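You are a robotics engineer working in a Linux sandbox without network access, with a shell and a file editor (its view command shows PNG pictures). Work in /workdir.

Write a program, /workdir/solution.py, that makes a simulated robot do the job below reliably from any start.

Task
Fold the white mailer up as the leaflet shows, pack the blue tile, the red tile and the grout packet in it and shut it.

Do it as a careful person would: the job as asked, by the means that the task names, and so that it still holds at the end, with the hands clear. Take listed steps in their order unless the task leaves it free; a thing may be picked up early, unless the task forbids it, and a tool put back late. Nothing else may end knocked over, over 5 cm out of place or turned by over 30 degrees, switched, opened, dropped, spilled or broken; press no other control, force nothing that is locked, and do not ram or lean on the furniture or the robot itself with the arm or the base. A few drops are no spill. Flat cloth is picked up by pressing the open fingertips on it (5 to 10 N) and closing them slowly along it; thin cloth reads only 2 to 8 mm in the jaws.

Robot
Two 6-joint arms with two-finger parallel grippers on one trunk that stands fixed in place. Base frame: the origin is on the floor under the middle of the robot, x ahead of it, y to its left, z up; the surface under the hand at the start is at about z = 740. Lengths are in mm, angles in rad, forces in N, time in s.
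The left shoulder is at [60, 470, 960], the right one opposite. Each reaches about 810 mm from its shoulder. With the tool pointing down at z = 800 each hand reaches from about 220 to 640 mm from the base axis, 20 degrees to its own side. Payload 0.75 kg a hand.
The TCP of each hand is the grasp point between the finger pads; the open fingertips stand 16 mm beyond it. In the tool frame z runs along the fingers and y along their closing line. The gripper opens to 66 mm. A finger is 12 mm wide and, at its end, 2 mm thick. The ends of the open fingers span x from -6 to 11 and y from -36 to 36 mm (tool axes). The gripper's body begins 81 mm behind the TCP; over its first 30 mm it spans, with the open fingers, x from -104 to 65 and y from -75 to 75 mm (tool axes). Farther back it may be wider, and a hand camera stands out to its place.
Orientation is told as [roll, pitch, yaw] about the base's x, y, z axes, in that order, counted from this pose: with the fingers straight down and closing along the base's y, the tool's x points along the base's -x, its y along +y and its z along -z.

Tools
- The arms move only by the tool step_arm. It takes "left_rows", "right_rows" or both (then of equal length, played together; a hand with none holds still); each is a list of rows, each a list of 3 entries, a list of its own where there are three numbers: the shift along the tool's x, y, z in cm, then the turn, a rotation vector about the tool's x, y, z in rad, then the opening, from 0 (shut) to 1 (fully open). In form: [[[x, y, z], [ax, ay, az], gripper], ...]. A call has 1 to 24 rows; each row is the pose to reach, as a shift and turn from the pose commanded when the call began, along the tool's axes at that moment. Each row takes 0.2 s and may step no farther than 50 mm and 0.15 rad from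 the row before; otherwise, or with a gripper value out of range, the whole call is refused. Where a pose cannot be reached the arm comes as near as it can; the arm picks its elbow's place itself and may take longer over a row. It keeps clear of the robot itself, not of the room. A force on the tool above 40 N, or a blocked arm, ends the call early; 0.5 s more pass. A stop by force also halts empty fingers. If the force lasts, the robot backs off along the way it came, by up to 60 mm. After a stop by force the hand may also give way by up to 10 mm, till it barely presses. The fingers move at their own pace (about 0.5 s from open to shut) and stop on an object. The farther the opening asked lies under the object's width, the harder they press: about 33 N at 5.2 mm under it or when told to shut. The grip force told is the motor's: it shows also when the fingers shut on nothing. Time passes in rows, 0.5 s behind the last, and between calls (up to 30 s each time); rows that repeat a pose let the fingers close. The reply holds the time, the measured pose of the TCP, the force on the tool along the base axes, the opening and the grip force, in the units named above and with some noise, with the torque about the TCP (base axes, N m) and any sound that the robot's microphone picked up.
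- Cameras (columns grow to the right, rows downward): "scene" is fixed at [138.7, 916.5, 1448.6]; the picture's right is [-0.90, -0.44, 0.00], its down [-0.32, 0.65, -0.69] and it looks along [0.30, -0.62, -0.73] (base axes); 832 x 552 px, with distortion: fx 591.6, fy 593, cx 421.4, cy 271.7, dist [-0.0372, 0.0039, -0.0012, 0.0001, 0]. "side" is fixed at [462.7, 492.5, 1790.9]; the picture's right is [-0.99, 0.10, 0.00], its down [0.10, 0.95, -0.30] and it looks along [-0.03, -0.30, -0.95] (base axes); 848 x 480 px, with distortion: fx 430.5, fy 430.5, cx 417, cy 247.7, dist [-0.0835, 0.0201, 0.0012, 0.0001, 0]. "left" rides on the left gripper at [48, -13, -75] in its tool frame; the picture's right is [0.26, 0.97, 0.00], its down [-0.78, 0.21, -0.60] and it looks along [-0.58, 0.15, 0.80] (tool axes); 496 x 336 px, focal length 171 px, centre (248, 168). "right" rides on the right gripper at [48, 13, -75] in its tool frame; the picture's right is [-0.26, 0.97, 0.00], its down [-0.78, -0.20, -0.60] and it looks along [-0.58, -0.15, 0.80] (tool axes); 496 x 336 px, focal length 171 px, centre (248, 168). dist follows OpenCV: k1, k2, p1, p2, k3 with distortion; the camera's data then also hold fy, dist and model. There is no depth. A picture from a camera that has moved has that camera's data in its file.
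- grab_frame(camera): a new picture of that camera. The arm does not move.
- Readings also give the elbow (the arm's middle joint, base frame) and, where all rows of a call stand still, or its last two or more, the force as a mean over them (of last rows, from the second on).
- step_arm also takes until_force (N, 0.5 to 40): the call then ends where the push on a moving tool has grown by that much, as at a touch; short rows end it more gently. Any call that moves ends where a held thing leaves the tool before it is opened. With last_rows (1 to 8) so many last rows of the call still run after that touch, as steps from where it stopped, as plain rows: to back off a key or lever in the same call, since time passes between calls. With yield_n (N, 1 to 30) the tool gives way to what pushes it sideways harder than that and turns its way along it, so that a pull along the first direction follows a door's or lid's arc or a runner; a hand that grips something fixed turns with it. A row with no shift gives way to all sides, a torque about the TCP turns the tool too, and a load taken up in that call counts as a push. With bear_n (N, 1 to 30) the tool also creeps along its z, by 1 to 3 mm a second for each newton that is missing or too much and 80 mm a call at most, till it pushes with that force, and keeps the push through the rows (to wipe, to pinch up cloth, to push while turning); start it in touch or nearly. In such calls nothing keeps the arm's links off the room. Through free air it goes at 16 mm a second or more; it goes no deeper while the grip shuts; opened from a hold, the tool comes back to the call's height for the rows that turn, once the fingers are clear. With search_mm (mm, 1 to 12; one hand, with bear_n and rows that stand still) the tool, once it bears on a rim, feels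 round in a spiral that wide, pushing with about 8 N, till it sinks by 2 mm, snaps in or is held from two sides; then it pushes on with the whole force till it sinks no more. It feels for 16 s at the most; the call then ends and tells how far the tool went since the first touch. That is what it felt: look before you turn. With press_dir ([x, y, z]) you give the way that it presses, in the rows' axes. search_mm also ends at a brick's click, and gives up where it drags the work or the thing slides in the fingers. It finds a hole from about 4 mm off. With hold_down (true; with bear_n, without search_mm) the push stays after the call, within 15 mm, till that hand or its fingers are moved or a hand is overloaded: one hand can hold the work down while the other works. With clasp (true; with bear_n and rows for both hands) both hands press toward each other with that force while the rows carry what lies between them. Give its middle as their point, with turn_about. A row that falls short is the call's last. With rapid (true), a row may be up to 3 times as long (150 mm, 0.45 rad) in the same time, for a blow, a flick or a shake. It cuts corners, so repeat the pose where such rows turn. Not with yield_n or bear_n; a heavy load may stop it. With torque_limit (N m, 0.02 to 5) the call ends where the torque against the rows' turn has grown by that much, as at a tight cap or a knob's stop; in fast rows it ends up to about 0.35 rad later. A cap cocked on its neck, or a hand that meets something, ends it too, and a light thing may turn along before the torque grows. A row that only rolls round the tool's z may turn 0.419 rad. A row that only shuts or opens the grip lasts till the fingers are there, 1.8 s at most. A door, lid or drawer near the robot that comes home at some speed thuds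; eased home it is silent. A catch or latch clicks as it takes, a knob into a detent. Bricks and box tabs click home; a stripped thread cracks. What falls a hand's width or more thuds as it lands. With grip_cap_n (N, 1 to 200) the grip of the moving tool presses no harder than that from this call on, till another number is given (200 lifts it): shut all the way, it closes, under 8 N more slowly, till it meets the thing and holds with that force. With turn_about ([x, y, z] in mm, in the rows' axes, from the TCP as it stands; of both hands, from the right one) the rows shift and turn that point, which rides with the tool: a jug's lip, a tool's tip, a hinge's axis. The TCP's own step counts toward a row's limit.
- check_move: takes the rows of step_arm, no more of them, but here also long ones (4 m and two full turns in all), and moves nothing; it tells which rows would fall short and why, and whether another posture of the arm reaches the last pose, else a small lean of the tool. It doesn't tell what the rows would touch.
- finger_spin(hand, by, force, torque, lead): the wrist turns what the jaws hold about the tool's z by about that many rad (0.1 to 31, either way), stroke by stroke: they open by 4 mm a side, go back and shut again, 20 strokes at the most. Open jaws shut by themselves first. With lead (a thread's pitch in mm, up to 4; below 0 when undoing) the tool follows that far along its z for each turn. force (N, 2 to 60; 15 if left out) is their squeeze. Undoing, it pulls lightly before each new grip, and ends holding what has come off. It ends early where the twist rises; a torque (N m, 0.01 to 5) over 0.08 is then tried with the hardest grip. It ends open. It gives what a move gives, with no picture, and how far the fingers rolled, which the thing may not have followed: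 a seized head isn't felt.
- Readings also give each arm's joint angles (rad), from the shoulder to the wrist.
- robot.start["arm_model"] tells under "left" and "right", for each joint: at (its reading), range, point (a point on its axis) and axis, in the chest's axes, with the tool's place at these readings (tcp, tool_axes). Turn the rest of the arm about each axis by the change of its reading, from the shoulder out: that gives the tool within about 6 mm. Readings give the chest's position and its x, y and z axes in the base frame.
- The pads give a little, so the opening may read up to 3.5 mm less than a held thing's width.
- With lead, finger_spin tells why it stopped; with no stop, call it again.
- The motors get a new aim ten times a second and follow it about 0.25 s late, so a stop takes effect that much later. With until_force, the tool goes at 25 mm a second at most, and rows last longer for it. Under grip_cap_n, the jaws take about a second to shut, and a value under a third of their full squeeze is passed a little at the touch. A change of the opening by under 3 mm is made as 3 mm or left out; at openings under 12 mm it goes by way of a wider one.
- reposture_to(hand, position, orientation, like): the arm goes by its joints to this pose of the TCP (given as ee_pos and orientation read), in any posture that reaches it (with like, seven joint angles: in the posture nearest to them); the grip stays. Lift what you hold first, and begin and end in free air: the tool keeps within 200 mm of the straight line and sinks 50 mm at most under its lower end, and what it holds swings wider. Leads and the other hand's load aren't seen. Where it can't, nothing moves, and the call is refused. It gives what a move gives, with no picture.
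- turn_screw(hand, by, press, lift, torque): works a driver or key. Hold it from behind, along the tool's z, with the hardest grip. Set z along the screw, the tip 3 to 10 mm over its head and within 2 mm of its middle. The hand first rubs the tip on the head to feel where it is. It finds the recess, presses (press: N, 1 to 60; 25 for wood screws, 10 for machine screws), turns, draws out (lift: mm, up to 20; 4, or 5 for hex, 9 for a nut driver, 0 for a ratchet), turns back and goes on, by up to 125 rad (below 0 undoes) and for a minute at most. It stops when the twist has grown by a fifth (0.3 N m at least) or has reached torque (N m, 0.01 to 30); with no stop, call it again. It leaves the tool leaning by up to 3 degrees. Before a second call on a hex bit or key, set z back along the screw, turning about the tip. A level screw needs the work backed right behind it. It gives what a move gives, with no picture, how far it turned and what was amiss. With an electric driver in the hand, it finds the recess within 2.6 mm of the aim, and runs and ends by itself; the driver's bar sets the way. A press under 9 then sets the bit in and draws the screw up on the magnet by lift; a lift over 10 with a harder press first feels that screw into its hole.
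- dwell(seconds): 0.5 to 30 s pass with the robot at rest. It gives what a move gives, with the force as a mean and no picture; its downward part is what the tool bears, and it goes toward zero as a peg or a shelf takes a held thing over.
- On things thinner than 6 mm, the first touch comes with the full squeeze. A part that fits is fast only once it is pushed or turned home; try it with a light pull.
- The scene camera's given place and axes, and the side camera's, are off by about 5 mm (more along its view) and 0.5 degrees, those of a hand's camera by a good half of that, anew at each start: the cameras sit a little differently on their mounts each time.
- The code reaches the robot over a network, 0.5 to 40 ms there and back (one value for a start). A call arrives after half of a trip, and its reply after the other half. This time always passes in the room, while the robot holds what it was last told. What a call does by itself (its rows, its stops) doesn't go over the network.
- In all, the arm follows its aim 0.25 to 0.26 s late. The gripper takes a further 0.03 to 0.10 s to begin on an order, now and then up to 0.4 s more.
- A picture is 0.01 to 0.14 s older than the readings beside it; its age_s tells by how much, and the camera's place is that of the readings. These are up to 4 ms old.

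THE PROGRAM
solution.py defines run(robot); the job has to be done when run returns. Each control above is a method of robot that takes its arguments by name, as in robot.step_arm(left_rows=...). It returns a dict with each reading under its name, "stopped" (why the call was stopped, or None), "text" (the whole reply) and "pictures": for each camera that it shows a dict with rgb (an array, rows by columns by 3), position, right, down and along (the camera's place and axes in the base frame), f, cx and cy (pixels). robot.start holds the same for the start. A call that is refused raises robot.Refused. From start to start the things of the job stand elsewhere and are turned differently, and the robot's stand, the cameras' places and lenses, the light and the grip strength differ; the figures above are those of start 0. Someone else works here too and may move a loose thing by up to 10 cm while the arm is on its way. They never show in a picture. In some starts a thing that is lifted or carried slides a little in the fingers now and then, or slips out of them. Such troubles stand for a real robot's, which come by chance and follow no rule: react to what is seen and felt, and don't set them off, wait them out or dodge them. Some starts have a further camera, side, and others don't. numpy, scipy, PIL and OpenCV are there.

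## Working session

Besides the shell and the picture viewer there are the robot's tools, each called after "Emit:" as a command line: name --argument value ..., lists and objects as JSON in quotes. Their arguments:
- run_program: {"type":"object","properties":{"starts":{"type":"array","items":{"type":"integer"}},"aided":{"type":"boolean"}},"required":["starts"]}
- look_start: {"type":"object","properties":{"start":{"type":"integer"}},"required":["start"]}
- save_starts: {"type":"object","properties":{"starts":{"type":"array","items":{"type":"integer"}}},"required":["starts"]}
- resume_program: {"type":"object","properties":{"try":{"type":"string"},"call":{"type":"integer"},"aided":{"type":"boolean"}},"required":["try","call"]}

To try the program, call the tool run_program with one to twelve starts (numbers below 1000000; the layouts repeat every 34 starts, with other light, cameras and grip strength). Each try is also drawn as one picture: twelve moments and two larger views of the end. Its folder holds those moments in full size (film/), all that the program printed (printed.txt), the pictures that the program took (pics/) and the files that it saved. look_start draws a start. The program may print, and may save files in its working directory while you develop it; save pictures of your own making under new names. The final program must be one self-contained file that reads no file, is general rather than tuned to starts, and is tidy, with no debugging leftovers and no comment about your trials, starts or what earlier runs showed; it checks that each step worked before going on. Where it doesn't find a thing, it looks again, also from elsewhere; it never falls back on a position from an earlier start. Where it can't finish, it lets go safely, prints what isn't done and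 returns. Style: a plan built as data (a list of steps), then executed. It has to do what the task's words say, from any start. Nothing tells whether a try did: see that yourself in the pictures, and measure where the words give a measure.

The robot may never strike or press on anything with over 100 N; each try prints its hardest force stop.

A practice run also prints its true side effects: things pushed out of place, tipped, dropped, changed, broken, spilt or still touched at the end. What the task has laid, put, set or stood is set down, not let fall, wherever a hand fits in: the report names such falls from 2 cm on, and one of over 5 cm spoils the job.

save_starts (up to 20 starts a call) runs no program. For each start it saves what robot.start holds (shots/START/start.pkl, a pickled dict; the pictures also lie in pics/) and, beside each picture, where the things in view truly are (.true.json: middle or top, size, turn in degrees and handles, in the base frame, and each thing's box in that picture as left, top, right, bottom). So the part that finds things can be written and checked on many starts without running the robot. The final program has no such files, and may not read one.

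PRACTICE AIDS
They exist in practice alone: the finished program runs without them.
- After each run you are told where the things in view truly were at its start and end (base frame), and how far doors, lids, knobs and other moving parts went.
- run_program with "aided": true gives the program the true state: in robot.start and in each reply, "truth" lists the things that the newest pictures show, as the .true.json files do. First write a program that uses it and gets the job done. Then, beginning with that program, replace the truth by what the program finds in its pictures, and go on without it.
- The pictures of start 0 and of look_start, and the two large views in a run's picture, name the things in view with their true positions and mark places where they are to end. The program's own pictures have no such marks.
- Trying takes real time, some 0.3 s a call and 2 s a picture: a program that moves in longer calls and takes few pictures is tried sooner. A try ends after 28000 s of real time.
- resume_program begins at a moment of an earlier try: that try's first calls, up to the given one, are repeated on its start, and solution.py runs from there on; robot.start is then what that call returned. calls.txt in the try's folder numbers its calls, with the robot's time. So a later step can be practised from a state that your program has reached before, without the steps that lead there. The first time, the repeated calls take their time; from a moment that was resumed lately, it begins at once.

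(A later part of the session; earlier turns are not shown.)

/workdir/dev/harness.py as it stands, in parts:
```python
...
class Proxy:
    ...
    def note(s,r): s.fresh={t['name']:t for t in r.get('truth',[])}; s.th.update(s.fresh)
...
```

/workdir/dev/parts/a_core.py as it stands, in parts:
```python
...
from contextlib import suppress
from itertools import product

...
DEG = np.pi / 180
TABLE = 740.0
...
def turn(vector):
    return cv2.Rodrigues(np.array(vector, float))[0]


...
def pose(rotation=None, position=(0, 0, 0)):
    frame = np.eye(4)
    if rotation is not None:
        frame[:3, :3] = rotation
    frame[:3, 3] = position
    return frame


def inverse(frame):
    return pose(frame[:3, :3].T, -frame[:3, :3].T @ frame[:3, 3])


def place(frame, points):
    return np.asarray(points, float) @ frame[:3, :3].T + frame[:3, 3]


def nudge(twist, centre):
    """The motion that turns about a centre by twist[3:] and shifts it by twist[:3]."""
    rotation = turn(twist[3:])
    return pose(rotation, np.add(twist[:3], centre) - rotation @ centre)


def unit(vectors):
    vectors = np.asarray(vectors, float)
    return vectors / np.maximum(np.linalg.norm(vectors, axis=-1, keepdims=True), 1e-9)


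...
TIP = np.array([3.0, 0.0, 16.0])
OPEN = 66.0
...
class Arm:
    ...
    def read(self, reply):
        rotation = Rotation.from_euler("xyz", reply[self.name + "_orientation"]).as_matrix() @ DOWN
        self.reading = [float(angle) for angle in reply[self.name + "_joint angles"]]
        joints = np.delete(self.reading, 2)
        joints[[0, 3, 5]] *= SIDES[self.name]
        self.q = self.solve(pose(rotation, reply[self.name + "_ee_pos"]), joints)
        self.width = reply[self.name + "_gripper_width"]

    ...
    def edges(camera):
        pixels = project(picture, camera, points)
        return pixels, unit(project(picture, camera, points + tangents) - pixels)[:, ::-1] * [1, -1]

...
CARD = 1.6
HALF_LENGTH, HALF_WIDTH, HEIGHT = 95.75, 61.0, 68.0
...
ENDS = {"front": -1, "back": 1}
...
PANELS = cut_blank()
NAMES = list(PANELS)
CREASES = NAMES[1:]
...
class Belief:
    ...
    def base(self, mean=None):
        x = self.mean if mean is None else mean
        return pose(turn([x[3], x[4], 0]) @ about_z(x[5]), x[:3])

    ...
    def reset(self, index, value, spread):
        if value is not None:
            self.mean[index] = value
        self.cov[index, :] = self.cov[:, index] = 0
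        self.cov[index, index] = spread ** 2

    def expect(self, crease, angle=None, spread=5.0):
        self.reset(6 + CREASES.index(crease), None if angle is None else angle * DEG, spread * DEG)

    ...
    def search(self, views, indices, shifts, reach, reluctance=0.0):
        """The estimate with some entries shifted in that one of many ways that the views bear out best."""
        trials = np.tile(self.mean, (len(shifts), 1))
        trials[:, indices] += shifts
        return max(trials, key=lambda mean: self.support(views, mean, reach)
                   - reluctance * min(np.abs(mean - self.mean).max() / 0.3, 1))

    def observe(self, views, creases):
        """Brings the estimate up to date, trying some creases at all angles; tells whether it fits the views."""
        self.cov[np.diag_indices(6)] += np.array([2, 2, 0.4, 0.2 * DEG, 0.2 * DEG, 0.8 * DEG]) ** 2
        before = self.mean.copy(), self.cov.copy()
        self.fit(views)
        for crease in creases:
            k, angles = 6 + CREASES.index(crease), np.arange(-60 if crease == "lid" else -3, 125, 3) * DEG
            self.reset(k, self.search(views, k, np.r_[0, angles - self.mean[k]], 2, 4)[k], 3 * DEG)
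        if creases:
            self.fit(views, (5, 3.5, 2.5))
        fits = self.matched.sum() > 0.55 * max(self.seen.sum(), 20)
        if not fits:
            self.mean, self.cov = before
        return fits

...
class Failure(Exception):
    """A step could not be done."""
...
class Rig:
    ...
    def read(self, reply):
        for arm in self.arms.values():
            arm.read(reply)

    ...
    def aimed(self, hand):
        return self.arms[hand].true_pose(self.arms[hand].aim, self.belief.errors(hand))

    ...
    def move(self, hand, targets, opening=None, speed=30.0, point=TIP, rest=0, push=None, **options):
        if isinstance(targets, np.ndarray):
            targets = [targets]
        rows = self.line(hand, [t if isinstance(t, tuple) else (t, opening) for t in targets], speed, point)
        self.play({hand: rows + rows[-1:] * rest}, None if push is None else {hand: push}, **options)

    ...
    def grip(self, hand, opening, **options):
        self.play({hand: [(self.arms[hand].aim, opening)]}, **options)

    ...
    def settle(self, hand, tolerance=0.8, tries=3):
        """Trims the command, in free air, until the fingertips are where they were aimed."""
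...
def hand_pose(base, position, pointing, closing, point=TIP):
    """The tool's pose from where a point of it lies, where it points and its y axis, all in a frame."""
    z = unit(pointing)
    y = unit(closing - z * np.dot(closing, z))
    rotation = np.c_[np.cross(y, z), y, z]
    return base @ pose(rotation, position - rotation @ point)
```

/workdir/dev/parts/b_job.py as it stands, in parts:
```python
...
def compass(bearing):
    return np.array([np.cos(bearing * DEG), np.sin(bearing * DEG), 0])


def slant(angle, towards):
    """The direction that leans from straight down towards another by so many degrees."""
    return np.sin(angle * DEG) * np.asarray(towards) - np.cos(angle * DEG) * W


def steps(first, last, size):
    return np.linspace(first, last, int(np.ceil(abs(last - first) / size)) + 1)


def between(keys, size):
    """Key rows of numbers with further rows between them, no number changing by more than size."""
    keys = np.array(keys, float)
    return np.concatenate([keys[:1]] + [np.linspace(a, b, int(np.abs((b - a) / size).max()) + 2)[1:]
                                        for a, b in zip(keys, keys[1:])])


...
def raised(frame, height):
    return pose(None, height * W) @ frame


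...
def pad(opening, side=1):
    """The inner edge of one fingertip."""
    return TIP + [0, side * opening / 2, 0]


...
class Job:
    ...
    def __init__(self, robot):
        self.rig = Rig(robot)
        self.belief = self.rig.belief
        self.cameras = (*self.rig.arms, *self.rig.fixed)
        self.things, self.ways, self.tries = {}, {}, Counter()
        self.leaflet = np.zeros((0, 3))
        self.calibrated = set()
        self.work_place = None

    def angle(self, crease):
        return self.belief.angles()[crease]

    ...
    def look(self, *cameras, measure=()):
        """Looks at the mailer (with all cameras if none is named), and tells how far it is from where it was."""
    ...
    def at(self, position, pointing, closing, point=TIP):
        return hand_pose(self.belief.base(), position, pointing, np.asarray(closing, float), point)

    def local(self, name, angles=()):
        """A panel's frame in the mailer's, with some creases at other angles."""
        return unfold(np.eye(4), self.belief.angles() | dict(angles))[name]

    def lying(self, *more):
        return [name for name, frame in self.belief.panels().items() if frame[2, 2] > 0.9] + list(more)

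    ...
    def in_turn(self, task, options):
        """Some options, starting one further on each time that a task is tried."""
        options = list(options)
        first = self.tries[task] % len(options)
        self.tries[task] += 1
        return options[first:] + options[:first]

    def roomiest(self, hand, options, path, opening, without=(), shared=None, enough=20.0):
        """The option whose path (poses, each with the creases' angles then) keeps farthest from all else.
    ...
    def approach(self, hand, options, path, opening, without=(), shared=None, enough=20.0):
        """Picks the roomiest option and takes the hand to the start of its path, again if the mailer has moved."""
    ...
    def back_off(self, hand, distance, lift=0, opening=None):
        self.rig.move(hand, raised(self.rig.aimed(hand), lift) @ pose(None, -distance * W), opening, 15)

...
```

```bash
cd /workdir/dev
cat > parts/d_walls.py <<'EOF'
# ---------------------------------------------------------- ears and walls

EAR_LENGTH = 57.2
UPRIGHT = {"front": 90, "back": 90}
RIGHT_EARS = ["right front ear", "right back ear"]


def sprung_back(angle):
    """Where a crease comes to rest after it has been bent so far."""
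    return 0.55 * (angle - 8)


def slope_of(job, name):
    return np.arccos(min(job.local(name)[2, 2], 1)) / DEG


def pin_blank(job):
    """Pins the blank's right end to the table with the right hand."""
    rig, corner = job.rig, [7.8, 0, 16]

    def tool(way, height):
        tilt, u, bearing = way
        return job.at([u, 0, height], slant(tilt, compass(180 + bearing)), compass(270 + bearing), corner)

    if job.ways.get("right") == "pin":
        return
    ways = [(tilt, u, bearing) for tilt, u in ((50, 205), (42, 215), (33, 222)) for bearing in (0, -12)]
    way = job.approach("right", ways, lambda way: [(tool(way, 40), {}), (tool(way, 0), {})], OPEN, NAMES, enough=8)
    rig.move("right", tool(way, 1), speed=8)
    for push in (8, 18):
        rig.move("right", tool(way, 1), push=-push * W)
    note(job, "pinned", "right", point=corner)
    if place(rig.tool("right"), corner)[2] > TABLE + 5:
        raise Failure("the right hand does not get down to the blank")
    job.ways["right"] = "pin"


def tip_flap(job, name, radius, spots, most):
    """Stands one fingertip on a flat flap's crease, nips its edge with the other and tips it up."""
    rig, hinge = job.rig, PANELS[name][1][0]
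    s, span = np.sign(hinge), min(radius, 61)
    last = most if radius > span else 0.6 * most

    def tool(way, angle, height=0.0, roll=0.0):
        v, spin = way
        lift = turn(-s * angle * DEG * V)
        return job.at([hinge - s, v, height] + lift @ [s * radius, 0, 0], slant(angle + level + roll, s * U),
                      spin * s * U, pad(span, spin))

    def feel(roll, finger):
        rig.move("left", tool(way, 0, -1.5 + max(roll, 0), roll), push=-4 * W, rest=1)
        return place(rig.tool("left"), pad(OPEN, finger * way[1]))[2]

    for _ in range(6):
        if slope_of(job, name) > 5:
            return
        level = -1.3
        way = job.approach("left", product(job.in_turn(name, spots), (1, -1)), lambda way: [
            (tool(way, *key), {}) for key in ((0, 45), (0, 0), (most, 0))], OPEN, job.lying(), enough=8)
        rig.move("left", [tool(way, 0, 10, -2), tool(way, 0, 0, -2)], speed=6)
        table, card = feel(-2, 1), feel(2, -1)
        level = -np.clip(card - table - 0.1, 0.3, 2.7) / OPEN / DEG
        rig.move("left", tool(way, 0, -1.2), push=-4 * W)
        rig.move("left", tool(way, 0, -1.2), span - 3, push=-4 * W)
        note(job, f"felt {table:.2f} {card:.2f} nipped %.2f %.2f" % tuple(place(rig.tool("left"), pad(rig.arms["left"].width, finger * way[1]))[2] for finger in (1, -1)))
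        with suppress(Slip):
            rig.move("left", [tool(way, a, -1.2) for a in np.r_[steps(0, most, 5), steps(most, last, 5)[1:]]],
                     span - 9, push=-4 * W - 3 * s * job.belief.base()[:3, 0], grip_cap_n=8, carrying=True)
        note(job, "tipped", cam="left")
        rig.move("left", raised(rig.aimed("left"), 45), OPEN, 15, rest=1, grip_cap_n=200)
        job.expect({name: sprung_back(most)})
        job.look("left", measure=[name])
    if slope_of(job, name) <= 5:
        raise Failure(f"the {name} did not come up")


def swing_flap(job, name, length, spots, most, gap):
    """Puts one finger behind a flap's raised edge and swings it over; gives the hand's pose for any angle."""
    hinge, axis = (np.r_[v, 0] for v in PANELS[name][1:3])
    out, first = unit(hinge), job.angle(name)

    def tool(way, angle, clear=0.0, height=0.0):
        tilt, spot, spin, lean = way
        lie = turn(max(angle, 84 - tilt) * DEG * axis) @ out
        bite = np.interp(angle, [60, 90], [min(length * np.sin(first * DEG) - 1.7, 12), 12])
        edge = place(job.local(name, {name: angle}), hinge + length * out + spot * abs(axis) - CARD / 2 * W)
        return job.at(edge + (clear - np.interp(angle, [25, 70], [3, 0])) * out + height * W - bite * lie,
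                      turn(lean * DEG * np.interp(angle, [30, 60], [0, 1]) * abs(out)) @ slant(tilt, -out),
                      spin * out, pad(gap, spin))

    way = job.approach("left", product((12, 5), spots, (1, -1), (0, 20)), lambda way: [
        (tool(way, first, 9, 40), {})] + [(tool(way, angle), {name: angle}) for angle in steps(first, most, 30)],
        gap, job.lying(name), enough=8)
    first = job.angle(name)
    job.rig.move("left", [tool(way, first, 9)] + [tool(way, a) for a in steps(first, max(first, 48), 6)], speed=8)
    job.rig.move("left", [tool(way, a) for a in steps(max(first, 48), most, 8)])
    note(job, "most")
    return partial(tool, way)


def fold_ear(job, side, end):
    """Bends an ear far over, so that it stays standing."""
    ear, spots, rest = f"{side} {end} ear", ENDS[end] * np.array([88, 78, 100, 72]), sprung_back(142)
    for _ in range(3):
        tip_flap(job, ear, EAR_LENGTH, spots, 40)
        tool = swing_flap(job, ear, EAR_LENGTH, spots, 146, 40)
        job.rig.move("left", [tool(a) for a in steps(146, rest - 5, 8)] + [tool(rest - 5, 8), tool(rest - 5, 8, 35)],
                     speed=15, rest=1)
        job.expect({ear: rest})
        job.look("left", measure=[ear])
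        if bent(job, ear, 64):
            return
    raise Failure(f"the {ear} does not stand")


def bent(job, crease, least):
    return job.angle(crease) >= least


def raise_wall(job, end, most):
    """Raises the front or back wall by its left ear; one that is raised only part way is let back down."""
    rig, e, ear = job.rig, ENDS[end], f"left {end} ear"

    def tool(way, wall, flap, out=0):
        bias, spin, _ = way
        frame = job.local(ear, {end: wall, ear: flap})
        return job.at(place(frame, [-127, e * 108, 0]), frame[:3, :3] @ compass(-e * (most - 32 + bias)),
                      spin * frame[:3, 2], TIP + out * W)

    def keys(way):
        first, free = job.angle(end), job.angle(ear)
        if most < 85:
            return np.array([(first, free), (most, free + way[2]), (sprung_back(most), free)])
        return np.array([(first, free), (np.clip(first + 15, 60, 80), 90), (most, 95 + way[2])])

    def path(way):
        first, middle, last = keys(way)
        return [(tool(way, *first, 40), {})] + [(tool(way, *key), {end: key[0], ear: key[1]}) for key in np.r_[
            np.linspace(first, middle, 4), np.linspace(middle, last, 3)[1:]]]

    way = job.approach("left", product((0, -7, 7, -14, 14, -22), (1, -1), (0, -6, 6, 12)), path, 24, [ear], enough=15)
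    rig.move("left", tool(way, *keys(way)[0]), speed=10)
    rig.grip("left", 0)
    rig.move("left", [tool(way, *key) for key in between(keys(way), 5)])
    note(job, "most", cam="right")
    job.expect(dict(zip((end, ear), keys(way)[-1])))


def crease_wall(job, end, most):
    raise_wall(job, end, most)
    job.rig.grip("left", 24)
    job.back_off("left", 40)
    job.look("left", "right", measure=[end])


def on_ears(job, way, canted=0.0, height=0.0, inward=0.0):
    """The pose and opening in which a hand's fingers lie across the right ears' top edges."""
    tilt, skew = way
    front, back = (place(job.local(f"right {end} ear", UPRIGHT), [117, e * 125.9, 0]) for end, e in ENDS.items())
    depths, s = np.array([14 + skew, 14]), np.sign(tilt)
    touches = np.c_[7.8 + 0.2 * depths, [0, 0], 16 - depths]
    span = np.sqrt(np.sum((back - front) ** 2 - (touches[1] - touches[0]) ** 2))
    opening = span - (1.2 + 0.27 * depths).sum()
    touches[:, 1] = (opening / 2 + 1.2 + 0.27 * depths) * [s, -s]
    inside = hand_pose(np.eye(4), touches[0], touches[1] - touches[0], W, np.zeros(3))
    cant = turn(canted * DEG * U)
    across = job.at(front + [-inward, 0, height], cant @ (back - front), cant @ slant(tilt, -U), np.zeros(3))
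    return across @ inverse(inside), min(opening, OPEN)


def stand_front_wall(job):
    """The left hand swings the front wall up and holds it until a right finger bears on its ear."""
    rig = job.rig
    upright = inverse(job.belief.base()) @ swing_flap(job, "front", HEIGHT, (-35, -55), 94, OPEN)(94)
    spin = -np.sign(upright[1, 1])
    for opening in (14, 0):
        rig.move("left", job.at(place(upright, pad(OPEN, spin)), slant(6, -V), -spin * V, pad(opening, spin)),
                 opening, 8, rest=1)
    job.expect({"front": 92, "left front ear": 88, "left outer": job.angle("left outer") - 6})
    job.look("left", "right", measure=["front"])
    if not bent(job, "front", 80):
        raise Failure("the front wall did not come up")
    job.ways["right"] = way = job.roomiest("right", product((62, 55, 58, 68), (10, 18, 3, -3)), lambda way: [
        (on_ears(job, way, 22, 30)[0], {}), (on_ears(job, way, 22)[0], UPRIGHT),
        (on_ears(job, way, 0, 0, 12)[0], UPRIGHT)], 62, RIGHT_EARS)
    job.back_off("right", 10, 15)
    job.go("right", *on_ears(job, way, 22, 30), 2, [on_ears(job, way)[0]])
    job.look("right")
    rig.move("right", [on_ears(job, way, 22)], speed=6)
    rig.move("right", [on_ears(job, way, 22)], push=-8 * W)
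    note(job, "pressed", "right", "right")
    rig.grip("left", 24)
    job.back_off("left", 40)
    job.look("left", "right", measure=["front"])
    if not bent(job, "front", 80):
        raise Failure("the front wall does not stay up")


def stand_back_wall(job):
    """The left hand raises the back wall, and the right hand's other finger comes down on its ear."""
    rig, way = job.rig, job.ways["right"]
    raise_wall(job, "back", 91)
    rig.move("right", [on_ears(job, way, a) for a in steps(22, 0, 3)], push=-8 * W)
    rig.move("right", [on_ears(job, way)], push=-16 * W)
    rig.move("right", [on_ears(job, way, inward=12)], speed=4, push=-16 * W)
    note(job, "in", "right", "right")
    rig.grip("left", 20)
    job.back_off("left", 40)
    job.expect({"left back ear": 88, "right front ear": 97, "right back ear": 105, "left outer": None} | UPRIGHT)
    job.look(measure=ENDS)
    if not all(bent(job, end, 82) for end in ENDS):
        raise Failure("the walls do not stay up")


def lay_lid_back(job):
    """Bends the lid away, so that it leaves room over the box."""
    first, most = job.angle("lid"), -85

    def tool(way, angle, clear=0):
        closing, tilt = way
        return job.at(place(job.local("lid", {"lid": angle}), [-30, 225, 2 + clear]),
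                      slant(np.interp(angle, [-60, 0], [15, tilt]), V), compass(closing))

    if first < -30:
        return
    way = job.approach("left", product((180, 0, 90, 270), (42, 55)), lambda way: [(tool(way, first, 15), {})] + [
        (tool(way, a), {"lid": a}) for a in steps(first, most, 30)], 0, ["lid"])
    job.rig.move("left", [tool(way, a) for a in np.r_[steps(first, most, 6), steps(most, 0.4 * most, 5)]])
    job.back_off("left", 40)
    job.expect({"lid": most / 2})
    job.look("left", *job.rig.fixed, measure=["lid"])
    if job.angle("lid") > -25:
        raise Failure("the lid does not stay back")
EOF
python3 - <<'EOF'
p='parts/a_core.py'; s=open(p).read()
s=s.replace("from itertools import product","from functools import partial\nfrom itertools import product")
a=s.index("        for crease in creases:\n"); b=s.index("        if creases:\n")
s=s[:a]+'''        for crease in creases:
            k = [6 + CREASES.index(name) for name in sorted({crease, crease.replace("inner", "rim")})]
            angles = np.arange(-60 if crease == "lid" else 0, 150 if "ear" in crease else 112, 3 / len(k)) * DEG
            found = self.search(views, k, np.r_[np.zeros((1, len(k))), angles[:, None] - self.mean[k]], 2, 4)
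            for index in k:
                self.reset(index, found[index], 3 * DEG / len(k))
'''+s[b:]
open(p,'w').write(s)
EOF
```

```text
(no output)
```

```bash
cd /workdir/dev
cat > parts/e_sides.py <<'EOF'
# ------------------------------------------------------------ rolled sides

INNER_HINGE, INNER_EDGE = 168.7, 235.0
FINGER_END = 2.3


def curled(side, outer, top):
    """The angles of one side's three creases, from its outer wall's and the two upper ones' together."""
    return {side + " outer": outer, side + " rim": top / 2, side + " inner": top / 2}


def side_angles(job, side):
    return job.angle(side + " outer"), job.angle(side + " rim") + job.angle(side + " inner")


def side_panels(side):
    return [name for name in NAMES if side in name and "wing" not in name] + ["floor"]


def on_side(job, side, way, outer, top, opening=0.0, tilt=None):
    """The pose and opening with the lower fingertip on the outer face of a side's inner wall."""
    (spin, u, v, yaw, _), s = way, SIDES[side]
    tilt = 90 - outer - top if tilt is None else tilt
    lie = turn(-s * (90 - tilt) * DEG * V)
    beneath = CARD / 2 + FINGER_END * max(np.sin((outer + top + tilt - 180) * DEG), 0)
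    tip = place(job.local(side + " inner", curled(side, outer, top)), [s * u, v, -beneath])
    return job.at(tip, lie @ (compass(yaw) * [-s, 1, 1]), spin * lie[:, 2], pad(max(opening, CARD), -spin)), opening


def under_side(job, side, way, u, w, opening):
    """The pose with the lower fingertip at a place beside or under a side's edge."""
    tool, spot = on_side(job, side, way, 0, 90 - way[-1])[0], place(job.belief.base(), [SIDES[side] * u, way[2], w])
    return pose(None, spot - place(tool, pad(opening, -way[0]))) @ tool


def reach_side(job, side, options, keys, opening, w):
    return job.approach(side, options, lambda way: [
        (under_side(job, side, way, *spot, opening), {}) for spot in ((255, w + 22), (240, w))] + [
        (on_side(job, side, way, *key)[0], curled(side, *key[:2])) for key in keys(way)], opening, side_panels(side))


def grip_side(job, side, way, outer, opening):
    """With a finger under a side's edge, lifts it a little and grips its inner wall by the faces."""
    rig, top = job.rig, 90 - way[-1] - outer
    rig.move(side, [on_side(job, side, way, outer, top, opening)], speed=8)
    note(job, "under", side, side)
    rig.move(side, [on_side(job, side, way, outer, top, narrower) for narrower in steps(opening, 14, 10)]
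             + [(on_side(job, side, way, outer, top)[0], 14)])
    rig.grip(side, 0)
    note(job, "grip", side)
    job.expect(curled(side, outer, top))


def crease_left_side(job):
    """Swings the left side up once, so that it rests steeply enough to shove the ears in."""
    rig, keys = job.rig, [(12, 28), (28, 12), (108, 24), (53, 8)]
    tip_flap(job, "left inner", INNER_EDGE - INNER_HINGE, (0, -10, 10), 30)
    way = reach_side(job, "left", product((1, -1), (205,), (0,), (0, 15, -15), (50,)),
                     lambda _: between(keys, 25), 40, 3)
    rig.move("left", under_side(job, "left", way, 245, 3.3, 40), speed=8, rest=1)
    rig.settle("left")
    rig.move("left", [under_side(job, "left", way, *spot, 40) for spot in ((230, 3.3), (215, 10))], speed=5)
    grip_side(job, "left", way, keys[0][0], 40)
    rig.move("left", [on_side(job, "left", way, *key) for key in between(keys, 6)])
    rig.grip("left", 24)
    job.back_off("left", 45)
    job.expect(curled("left", *keys[-1]))
    job.look(measure=["left outer", "left inner"])


def astride(job, side, way, outer, top, tilt, spare=0.0, clear=0.0):
    """The pose and opening with one fingertip on a side's inner wall and the other behind its outer wall."""
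    (spin, v, lean), s = way, SIDES[side]
    edge = place(job.local(side + " inner", curled(side, outer, top)), [s * INNER_EDGE, v, -CARD / 2 - clear])
    lie = max(outer + top, 114 - tilt) * DEG
    tip = edge - 22 * np.array([s * np.cos(lie), 0, np.sin(lie)])
    thick = FINGER_END * (outer + top < 180 - tilt)
    across = HALF_LENGTH + np.interp(top, [150, 170], [3.5, CARD / 2]) - s * tip[0]
    opening = np.clip(spare + across / np.cos(tilt * DEG) - thick, 0, OPEN)
    pointing = turn(lean * DEG * U) @ slant(tilt, -s * U)
    return job.at(tip, pointing, spin * U, pad(opening + 2 * thick, -s * spin)), opening


def lock_side(job, side, way, keys):
    """Rolls a side's inner wall down, squeezes it against the outer one and strokes it down till its tabs click."""
    rig, clicks = job.rig, 0
    rig.move("left", [astride(job, side, way, *key) for key in between(keys, 8)])
    note(job, "rolled", cam="left")
    for attempt in range(3):
        if attempt:
            rig.grip("left", 14, grip_cap_n=200)
            rig.move("left", astride(job, side, way, 90, 176, -6)[0])
        rig.move("left", [astride(job, side, way, 90, *key)[0] for key in ((166, -6), (169, -2), (174, 3), (180, 6))
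                          if not attempt or key[0] > 170], 0, rest=2)
        note(job, "squeezed", cam="left")
        clicks += rig.heard.count("click")
        if rig.arms["left"].width < 3:
            raise Failure(f"the {side} side is not between the fingers")
        upright = astride(job, side, way, 90, 180, -2)[0]
        upright[:3, 3] += place(rig.tool("left"), TIP) - place(upright, TIP)
        rig.move("left", upright, 0)
        clicks += rig.heard.count("click")
        if clicks < 2:
            rig.move("left", raised(upright, -7), 0, 3, rest=2, push=-15 * W, grip_cap_n=8)
            clicks += rig.heard.count("click")
            note(job, f"seated {clicks}", cam="left")
            rig.move("left", rig.tool("left"), 0)
        if clicks >= 2:
            break
    rig.grip("left", 30, grip_cap_n=200)
    job.back_off("left", 85)
    job.expect(curled(side, 90, 180) | {f"{side} {end} ear": 90 for end in ENDS}, 1)
    job.expect(UPRIGHT, 3)
    job.look(measure=[side + " inner"])
    if side_angles(job, side)[1] < 168:
        raise Failure(f"the {side} side does not stay rolled in")
    job.locked.add(side)


def roll_left_side(job):
    outer, top = side_angles(job, "left")
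    keys = [(outer, top, 50), (70, max(top, 24), 46), (88, max(top, 50), 45), (90, 90, 27), (90, 135, 6), (90, 163, -6)]
    way = job.approach("left", product((1, -1), (0, -15), (0, 12, 24)), lambda way: [
        (astride(job, "left", way, *keys[0], clear=20)[0], {})] + [
        (astride(job, "left", way, *key)[0], curled("left", *key[:2])) for key in keys], 0, side_panels("left"))
    job.rig.move("left", [astride(job, "left", way, *keys[0])], speed=10)
    lock_side(job, "left", way, keys)


def leave_ears(job):
    rig = job.rig
    for push in (8, 4, 0):
        rig.move("right", rig.aimed("right"), push=-push * W)
    rig.move("right", raised(rig.aimed("right"), 8), speed=2)
    job.back_off("right", 10, 20)
    job.back_off("right", 60, 25)
    del job.ways["right"]
    job.expect(dict.fromkeys(RIGHT_EARS, 75))
    job.expect(UPRIGHT, 3)
    job.look(measure=RIGHT_EARS)


def on_left_wall(job, way, w=20.0):
    spin, lean = way
    return job.at([2.5 - HALF_LENGTH, 0, w], slant(lean, V), spin * U)


def grip_left_wall(job):
    way = job.approach("left", product((1, -1), (0, 12, 24)), lambda way: [
        (on_left_wall(job, way, w), {}) for w in (90, 20)], 30, side_panels("left"), enough=8)
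    job.rig.move("left", on_left_wall(job, way), speed=15, rest=1)
    job.rig.grip("left", 0)


RIGHT_WAYS = list(product((1,), (194,), (-33,), (16, 12, 20, 24, 8, 28, 4), (50, 56, 62)))


def right_swing(way):
    """Outer wall's angle, upper creases' angle, opening and hand's tilt, as a finger swings the right side over."""
    tilt = way[-1]
    return [(10, 20, OPEN, tilt), (50, 8, OPEN, tilt), (74, 12, OPEN, tilt), (88, 42, OPEN, tilt),
            (90, 66, 40, tilt), (90, 148 - tilt, 0, tilt)]


def take_right_side(job):
    """Tips the box by its left wall, for the right hand to get a finger under the right side."""
    rig = job.rig
    grip_left_wall(job)
    job.ways["right"] = way = reach_side(job, "right", RIGHT_WAYS, right_swing, OPEN, 20)
    level, base = rig.aimed("left"), job.belief.base()
    rig.move("left", nudge([0, 0, 0, *(-12 * DEG * base[:3, 1])], place(base, -HALF_LENGTH * U)) @ level, speed=3)
    note(job, "tilted", "left", "right")
    rig.move("right", [under_side(job, "right", way, u, 20, OPEN) for u in (248, 224)], speed=10)
    rig.move("left", level, speed=3)
    grip_side(job, "right", way, 8, OPEN)
    rig.grip("left", 30)
    job.back_off("left", 70)
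    job.look("left", "right", measure=["right inner"])
    if slope_of(job, "right inner") < 15:
        raise Failure("the right hand has not got the right side")


def raise_right_side(job):
    """Drags the right ears in with the left hand while the right one swings the outer wall up past them."""
    rig, hold = job.rig, job.ways["right"]
    way = job.approach("left", product((-55, -48), (10, 18, 3)), lambda way: [
        (on_ears(job, way, 0, *key)[0], {}) for key in ((30, 0), (0, 0), (0, 16))], 62, side_panels("right"))
    rig.move("left", [on_ears(job, way)], speed=8)
    rig.move("left", [on_ears(job, way)], push=-10 * W)
    rig.move("left", [on_ears(job, way, inward=16)], speed=4, push=-10 * W)
    note(job, "ears", "left", "left")
    keys = [(8, 82 - hold[-1], 0), (10, 20, OPEN), (50, 8, OPEN), (72, 8, OPEN), (42, 4, OPEN)]
    for pair in zip(keys, keys[1:]):
        rig.move("right", [on_side(job, "right", hold, *key, hold[-1]) for key in between(pair, 8)])
        note(job, str(pair[1]), "right")
    rig.move("left", [on_ears(job, way, 0, 35, 16)], speed=12)
    job.expect(curled("right", *keys[-1][:2]) | dict.fromkeys(RIGHT_EARS, 88))
    job.look("left", "right", measure=["right outer"])


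def swing_right_side(job):
    """Pins the floor with the left hand while the right one swings the right side up and over."""
    rig, (outer, top) = job.rig, side_angles(job, "right")

    def tool(way, w):
        spin, v = way
        return job.at([-48, v, w], -W, spin * V)

    def keys(hold):
        return [(outer, top, OPEN, hold[-1])] + [(max(a, outer), max(b, top), *rest)
                                                 for a, b, *rest in right_swing(hold)[1:]]

    if "right" not in job.ways:
        job.ways["right"] = job.approach("right", RIGHT_WAYS, lambda way: [
            (on_side(job, "right", way, *keys(way)[0])[0] @ pose(None, [0, -8, -55]), {})] + [
            (on_side(job, "right", way, *key)[0], {}) for key in keys(way)], OPEN, side_panels("right"))
    way = job.approach("left", product((-1, 1), (-12, -22)), lambda way: [
        (tool(way, w), curled("right", 90, bend)) for w, bend in ((90, 0), (2, 60), (2, 90))], 0, ["floor"])
    rig.move("left", tool(way, 2), speed=20)
    rig.move("left", tool(way, 2), push=-7 * W)
    note(job, "pinned")
    hold = job.ways["right"]
    rig.move("right", [on_side(job, "right", hold, *key) for key in between(keys(hold), 8)])
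    note(job, "over", "right", "left")
    job.back_off("left", 85)
    job.expect(curled("right", *keys(hold)[-1][:2]) | dict.fromkeys(RIGHT_EARS, 90))
    job.look("left", "right", measure=["right outer", "right inner"])
    if min(side_angles(job, "right")) < 65:
        raise Failure("the right side did not swing over")


def roll_right_side(job):
    """The left hand takes the right side over from the right hand, and rolls it in."""
    rig, (outer, top) = job.rig, side_angles(job, "right")
    keys = [(outer, top + 10, -36, 20), (outer, top + 12, 14, 20), (90, 118, 14, 0), (90, 135, 6, 0), (90, 163, -6, 0)]
    way = job.approach("left", product((-1, 1), (18, 10, 26), (12, 6, 0)), lambda way: [
        (astride(job, "right", way, *keys[0], 28)[0], {})] + [
        (astride(job, "right", way, *key)[0], {}) for key in keys], OPEN, side_panels("right"), 2)
    rig.move("left", [astride(job, "right", way, *keys[0])], speed=8)
    note(job, "taken", "left", "left")
    job.back_off("right", 0, 8)
    job.back_off("right", 190)
    del job.ways["right"]
    rig.move("left", [astride(job, "right", way, *key) for key in between(keys[:2], 7)])
    note(job, "astride", "left", "left")
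    lock_side(job, "right", way, keys[1:])
EOF
sed -i 's/        self.calibrated = set()/        self.calibrated, self.locked = set(), set()/' parts/b_job.py
```

```text
(no output)
```

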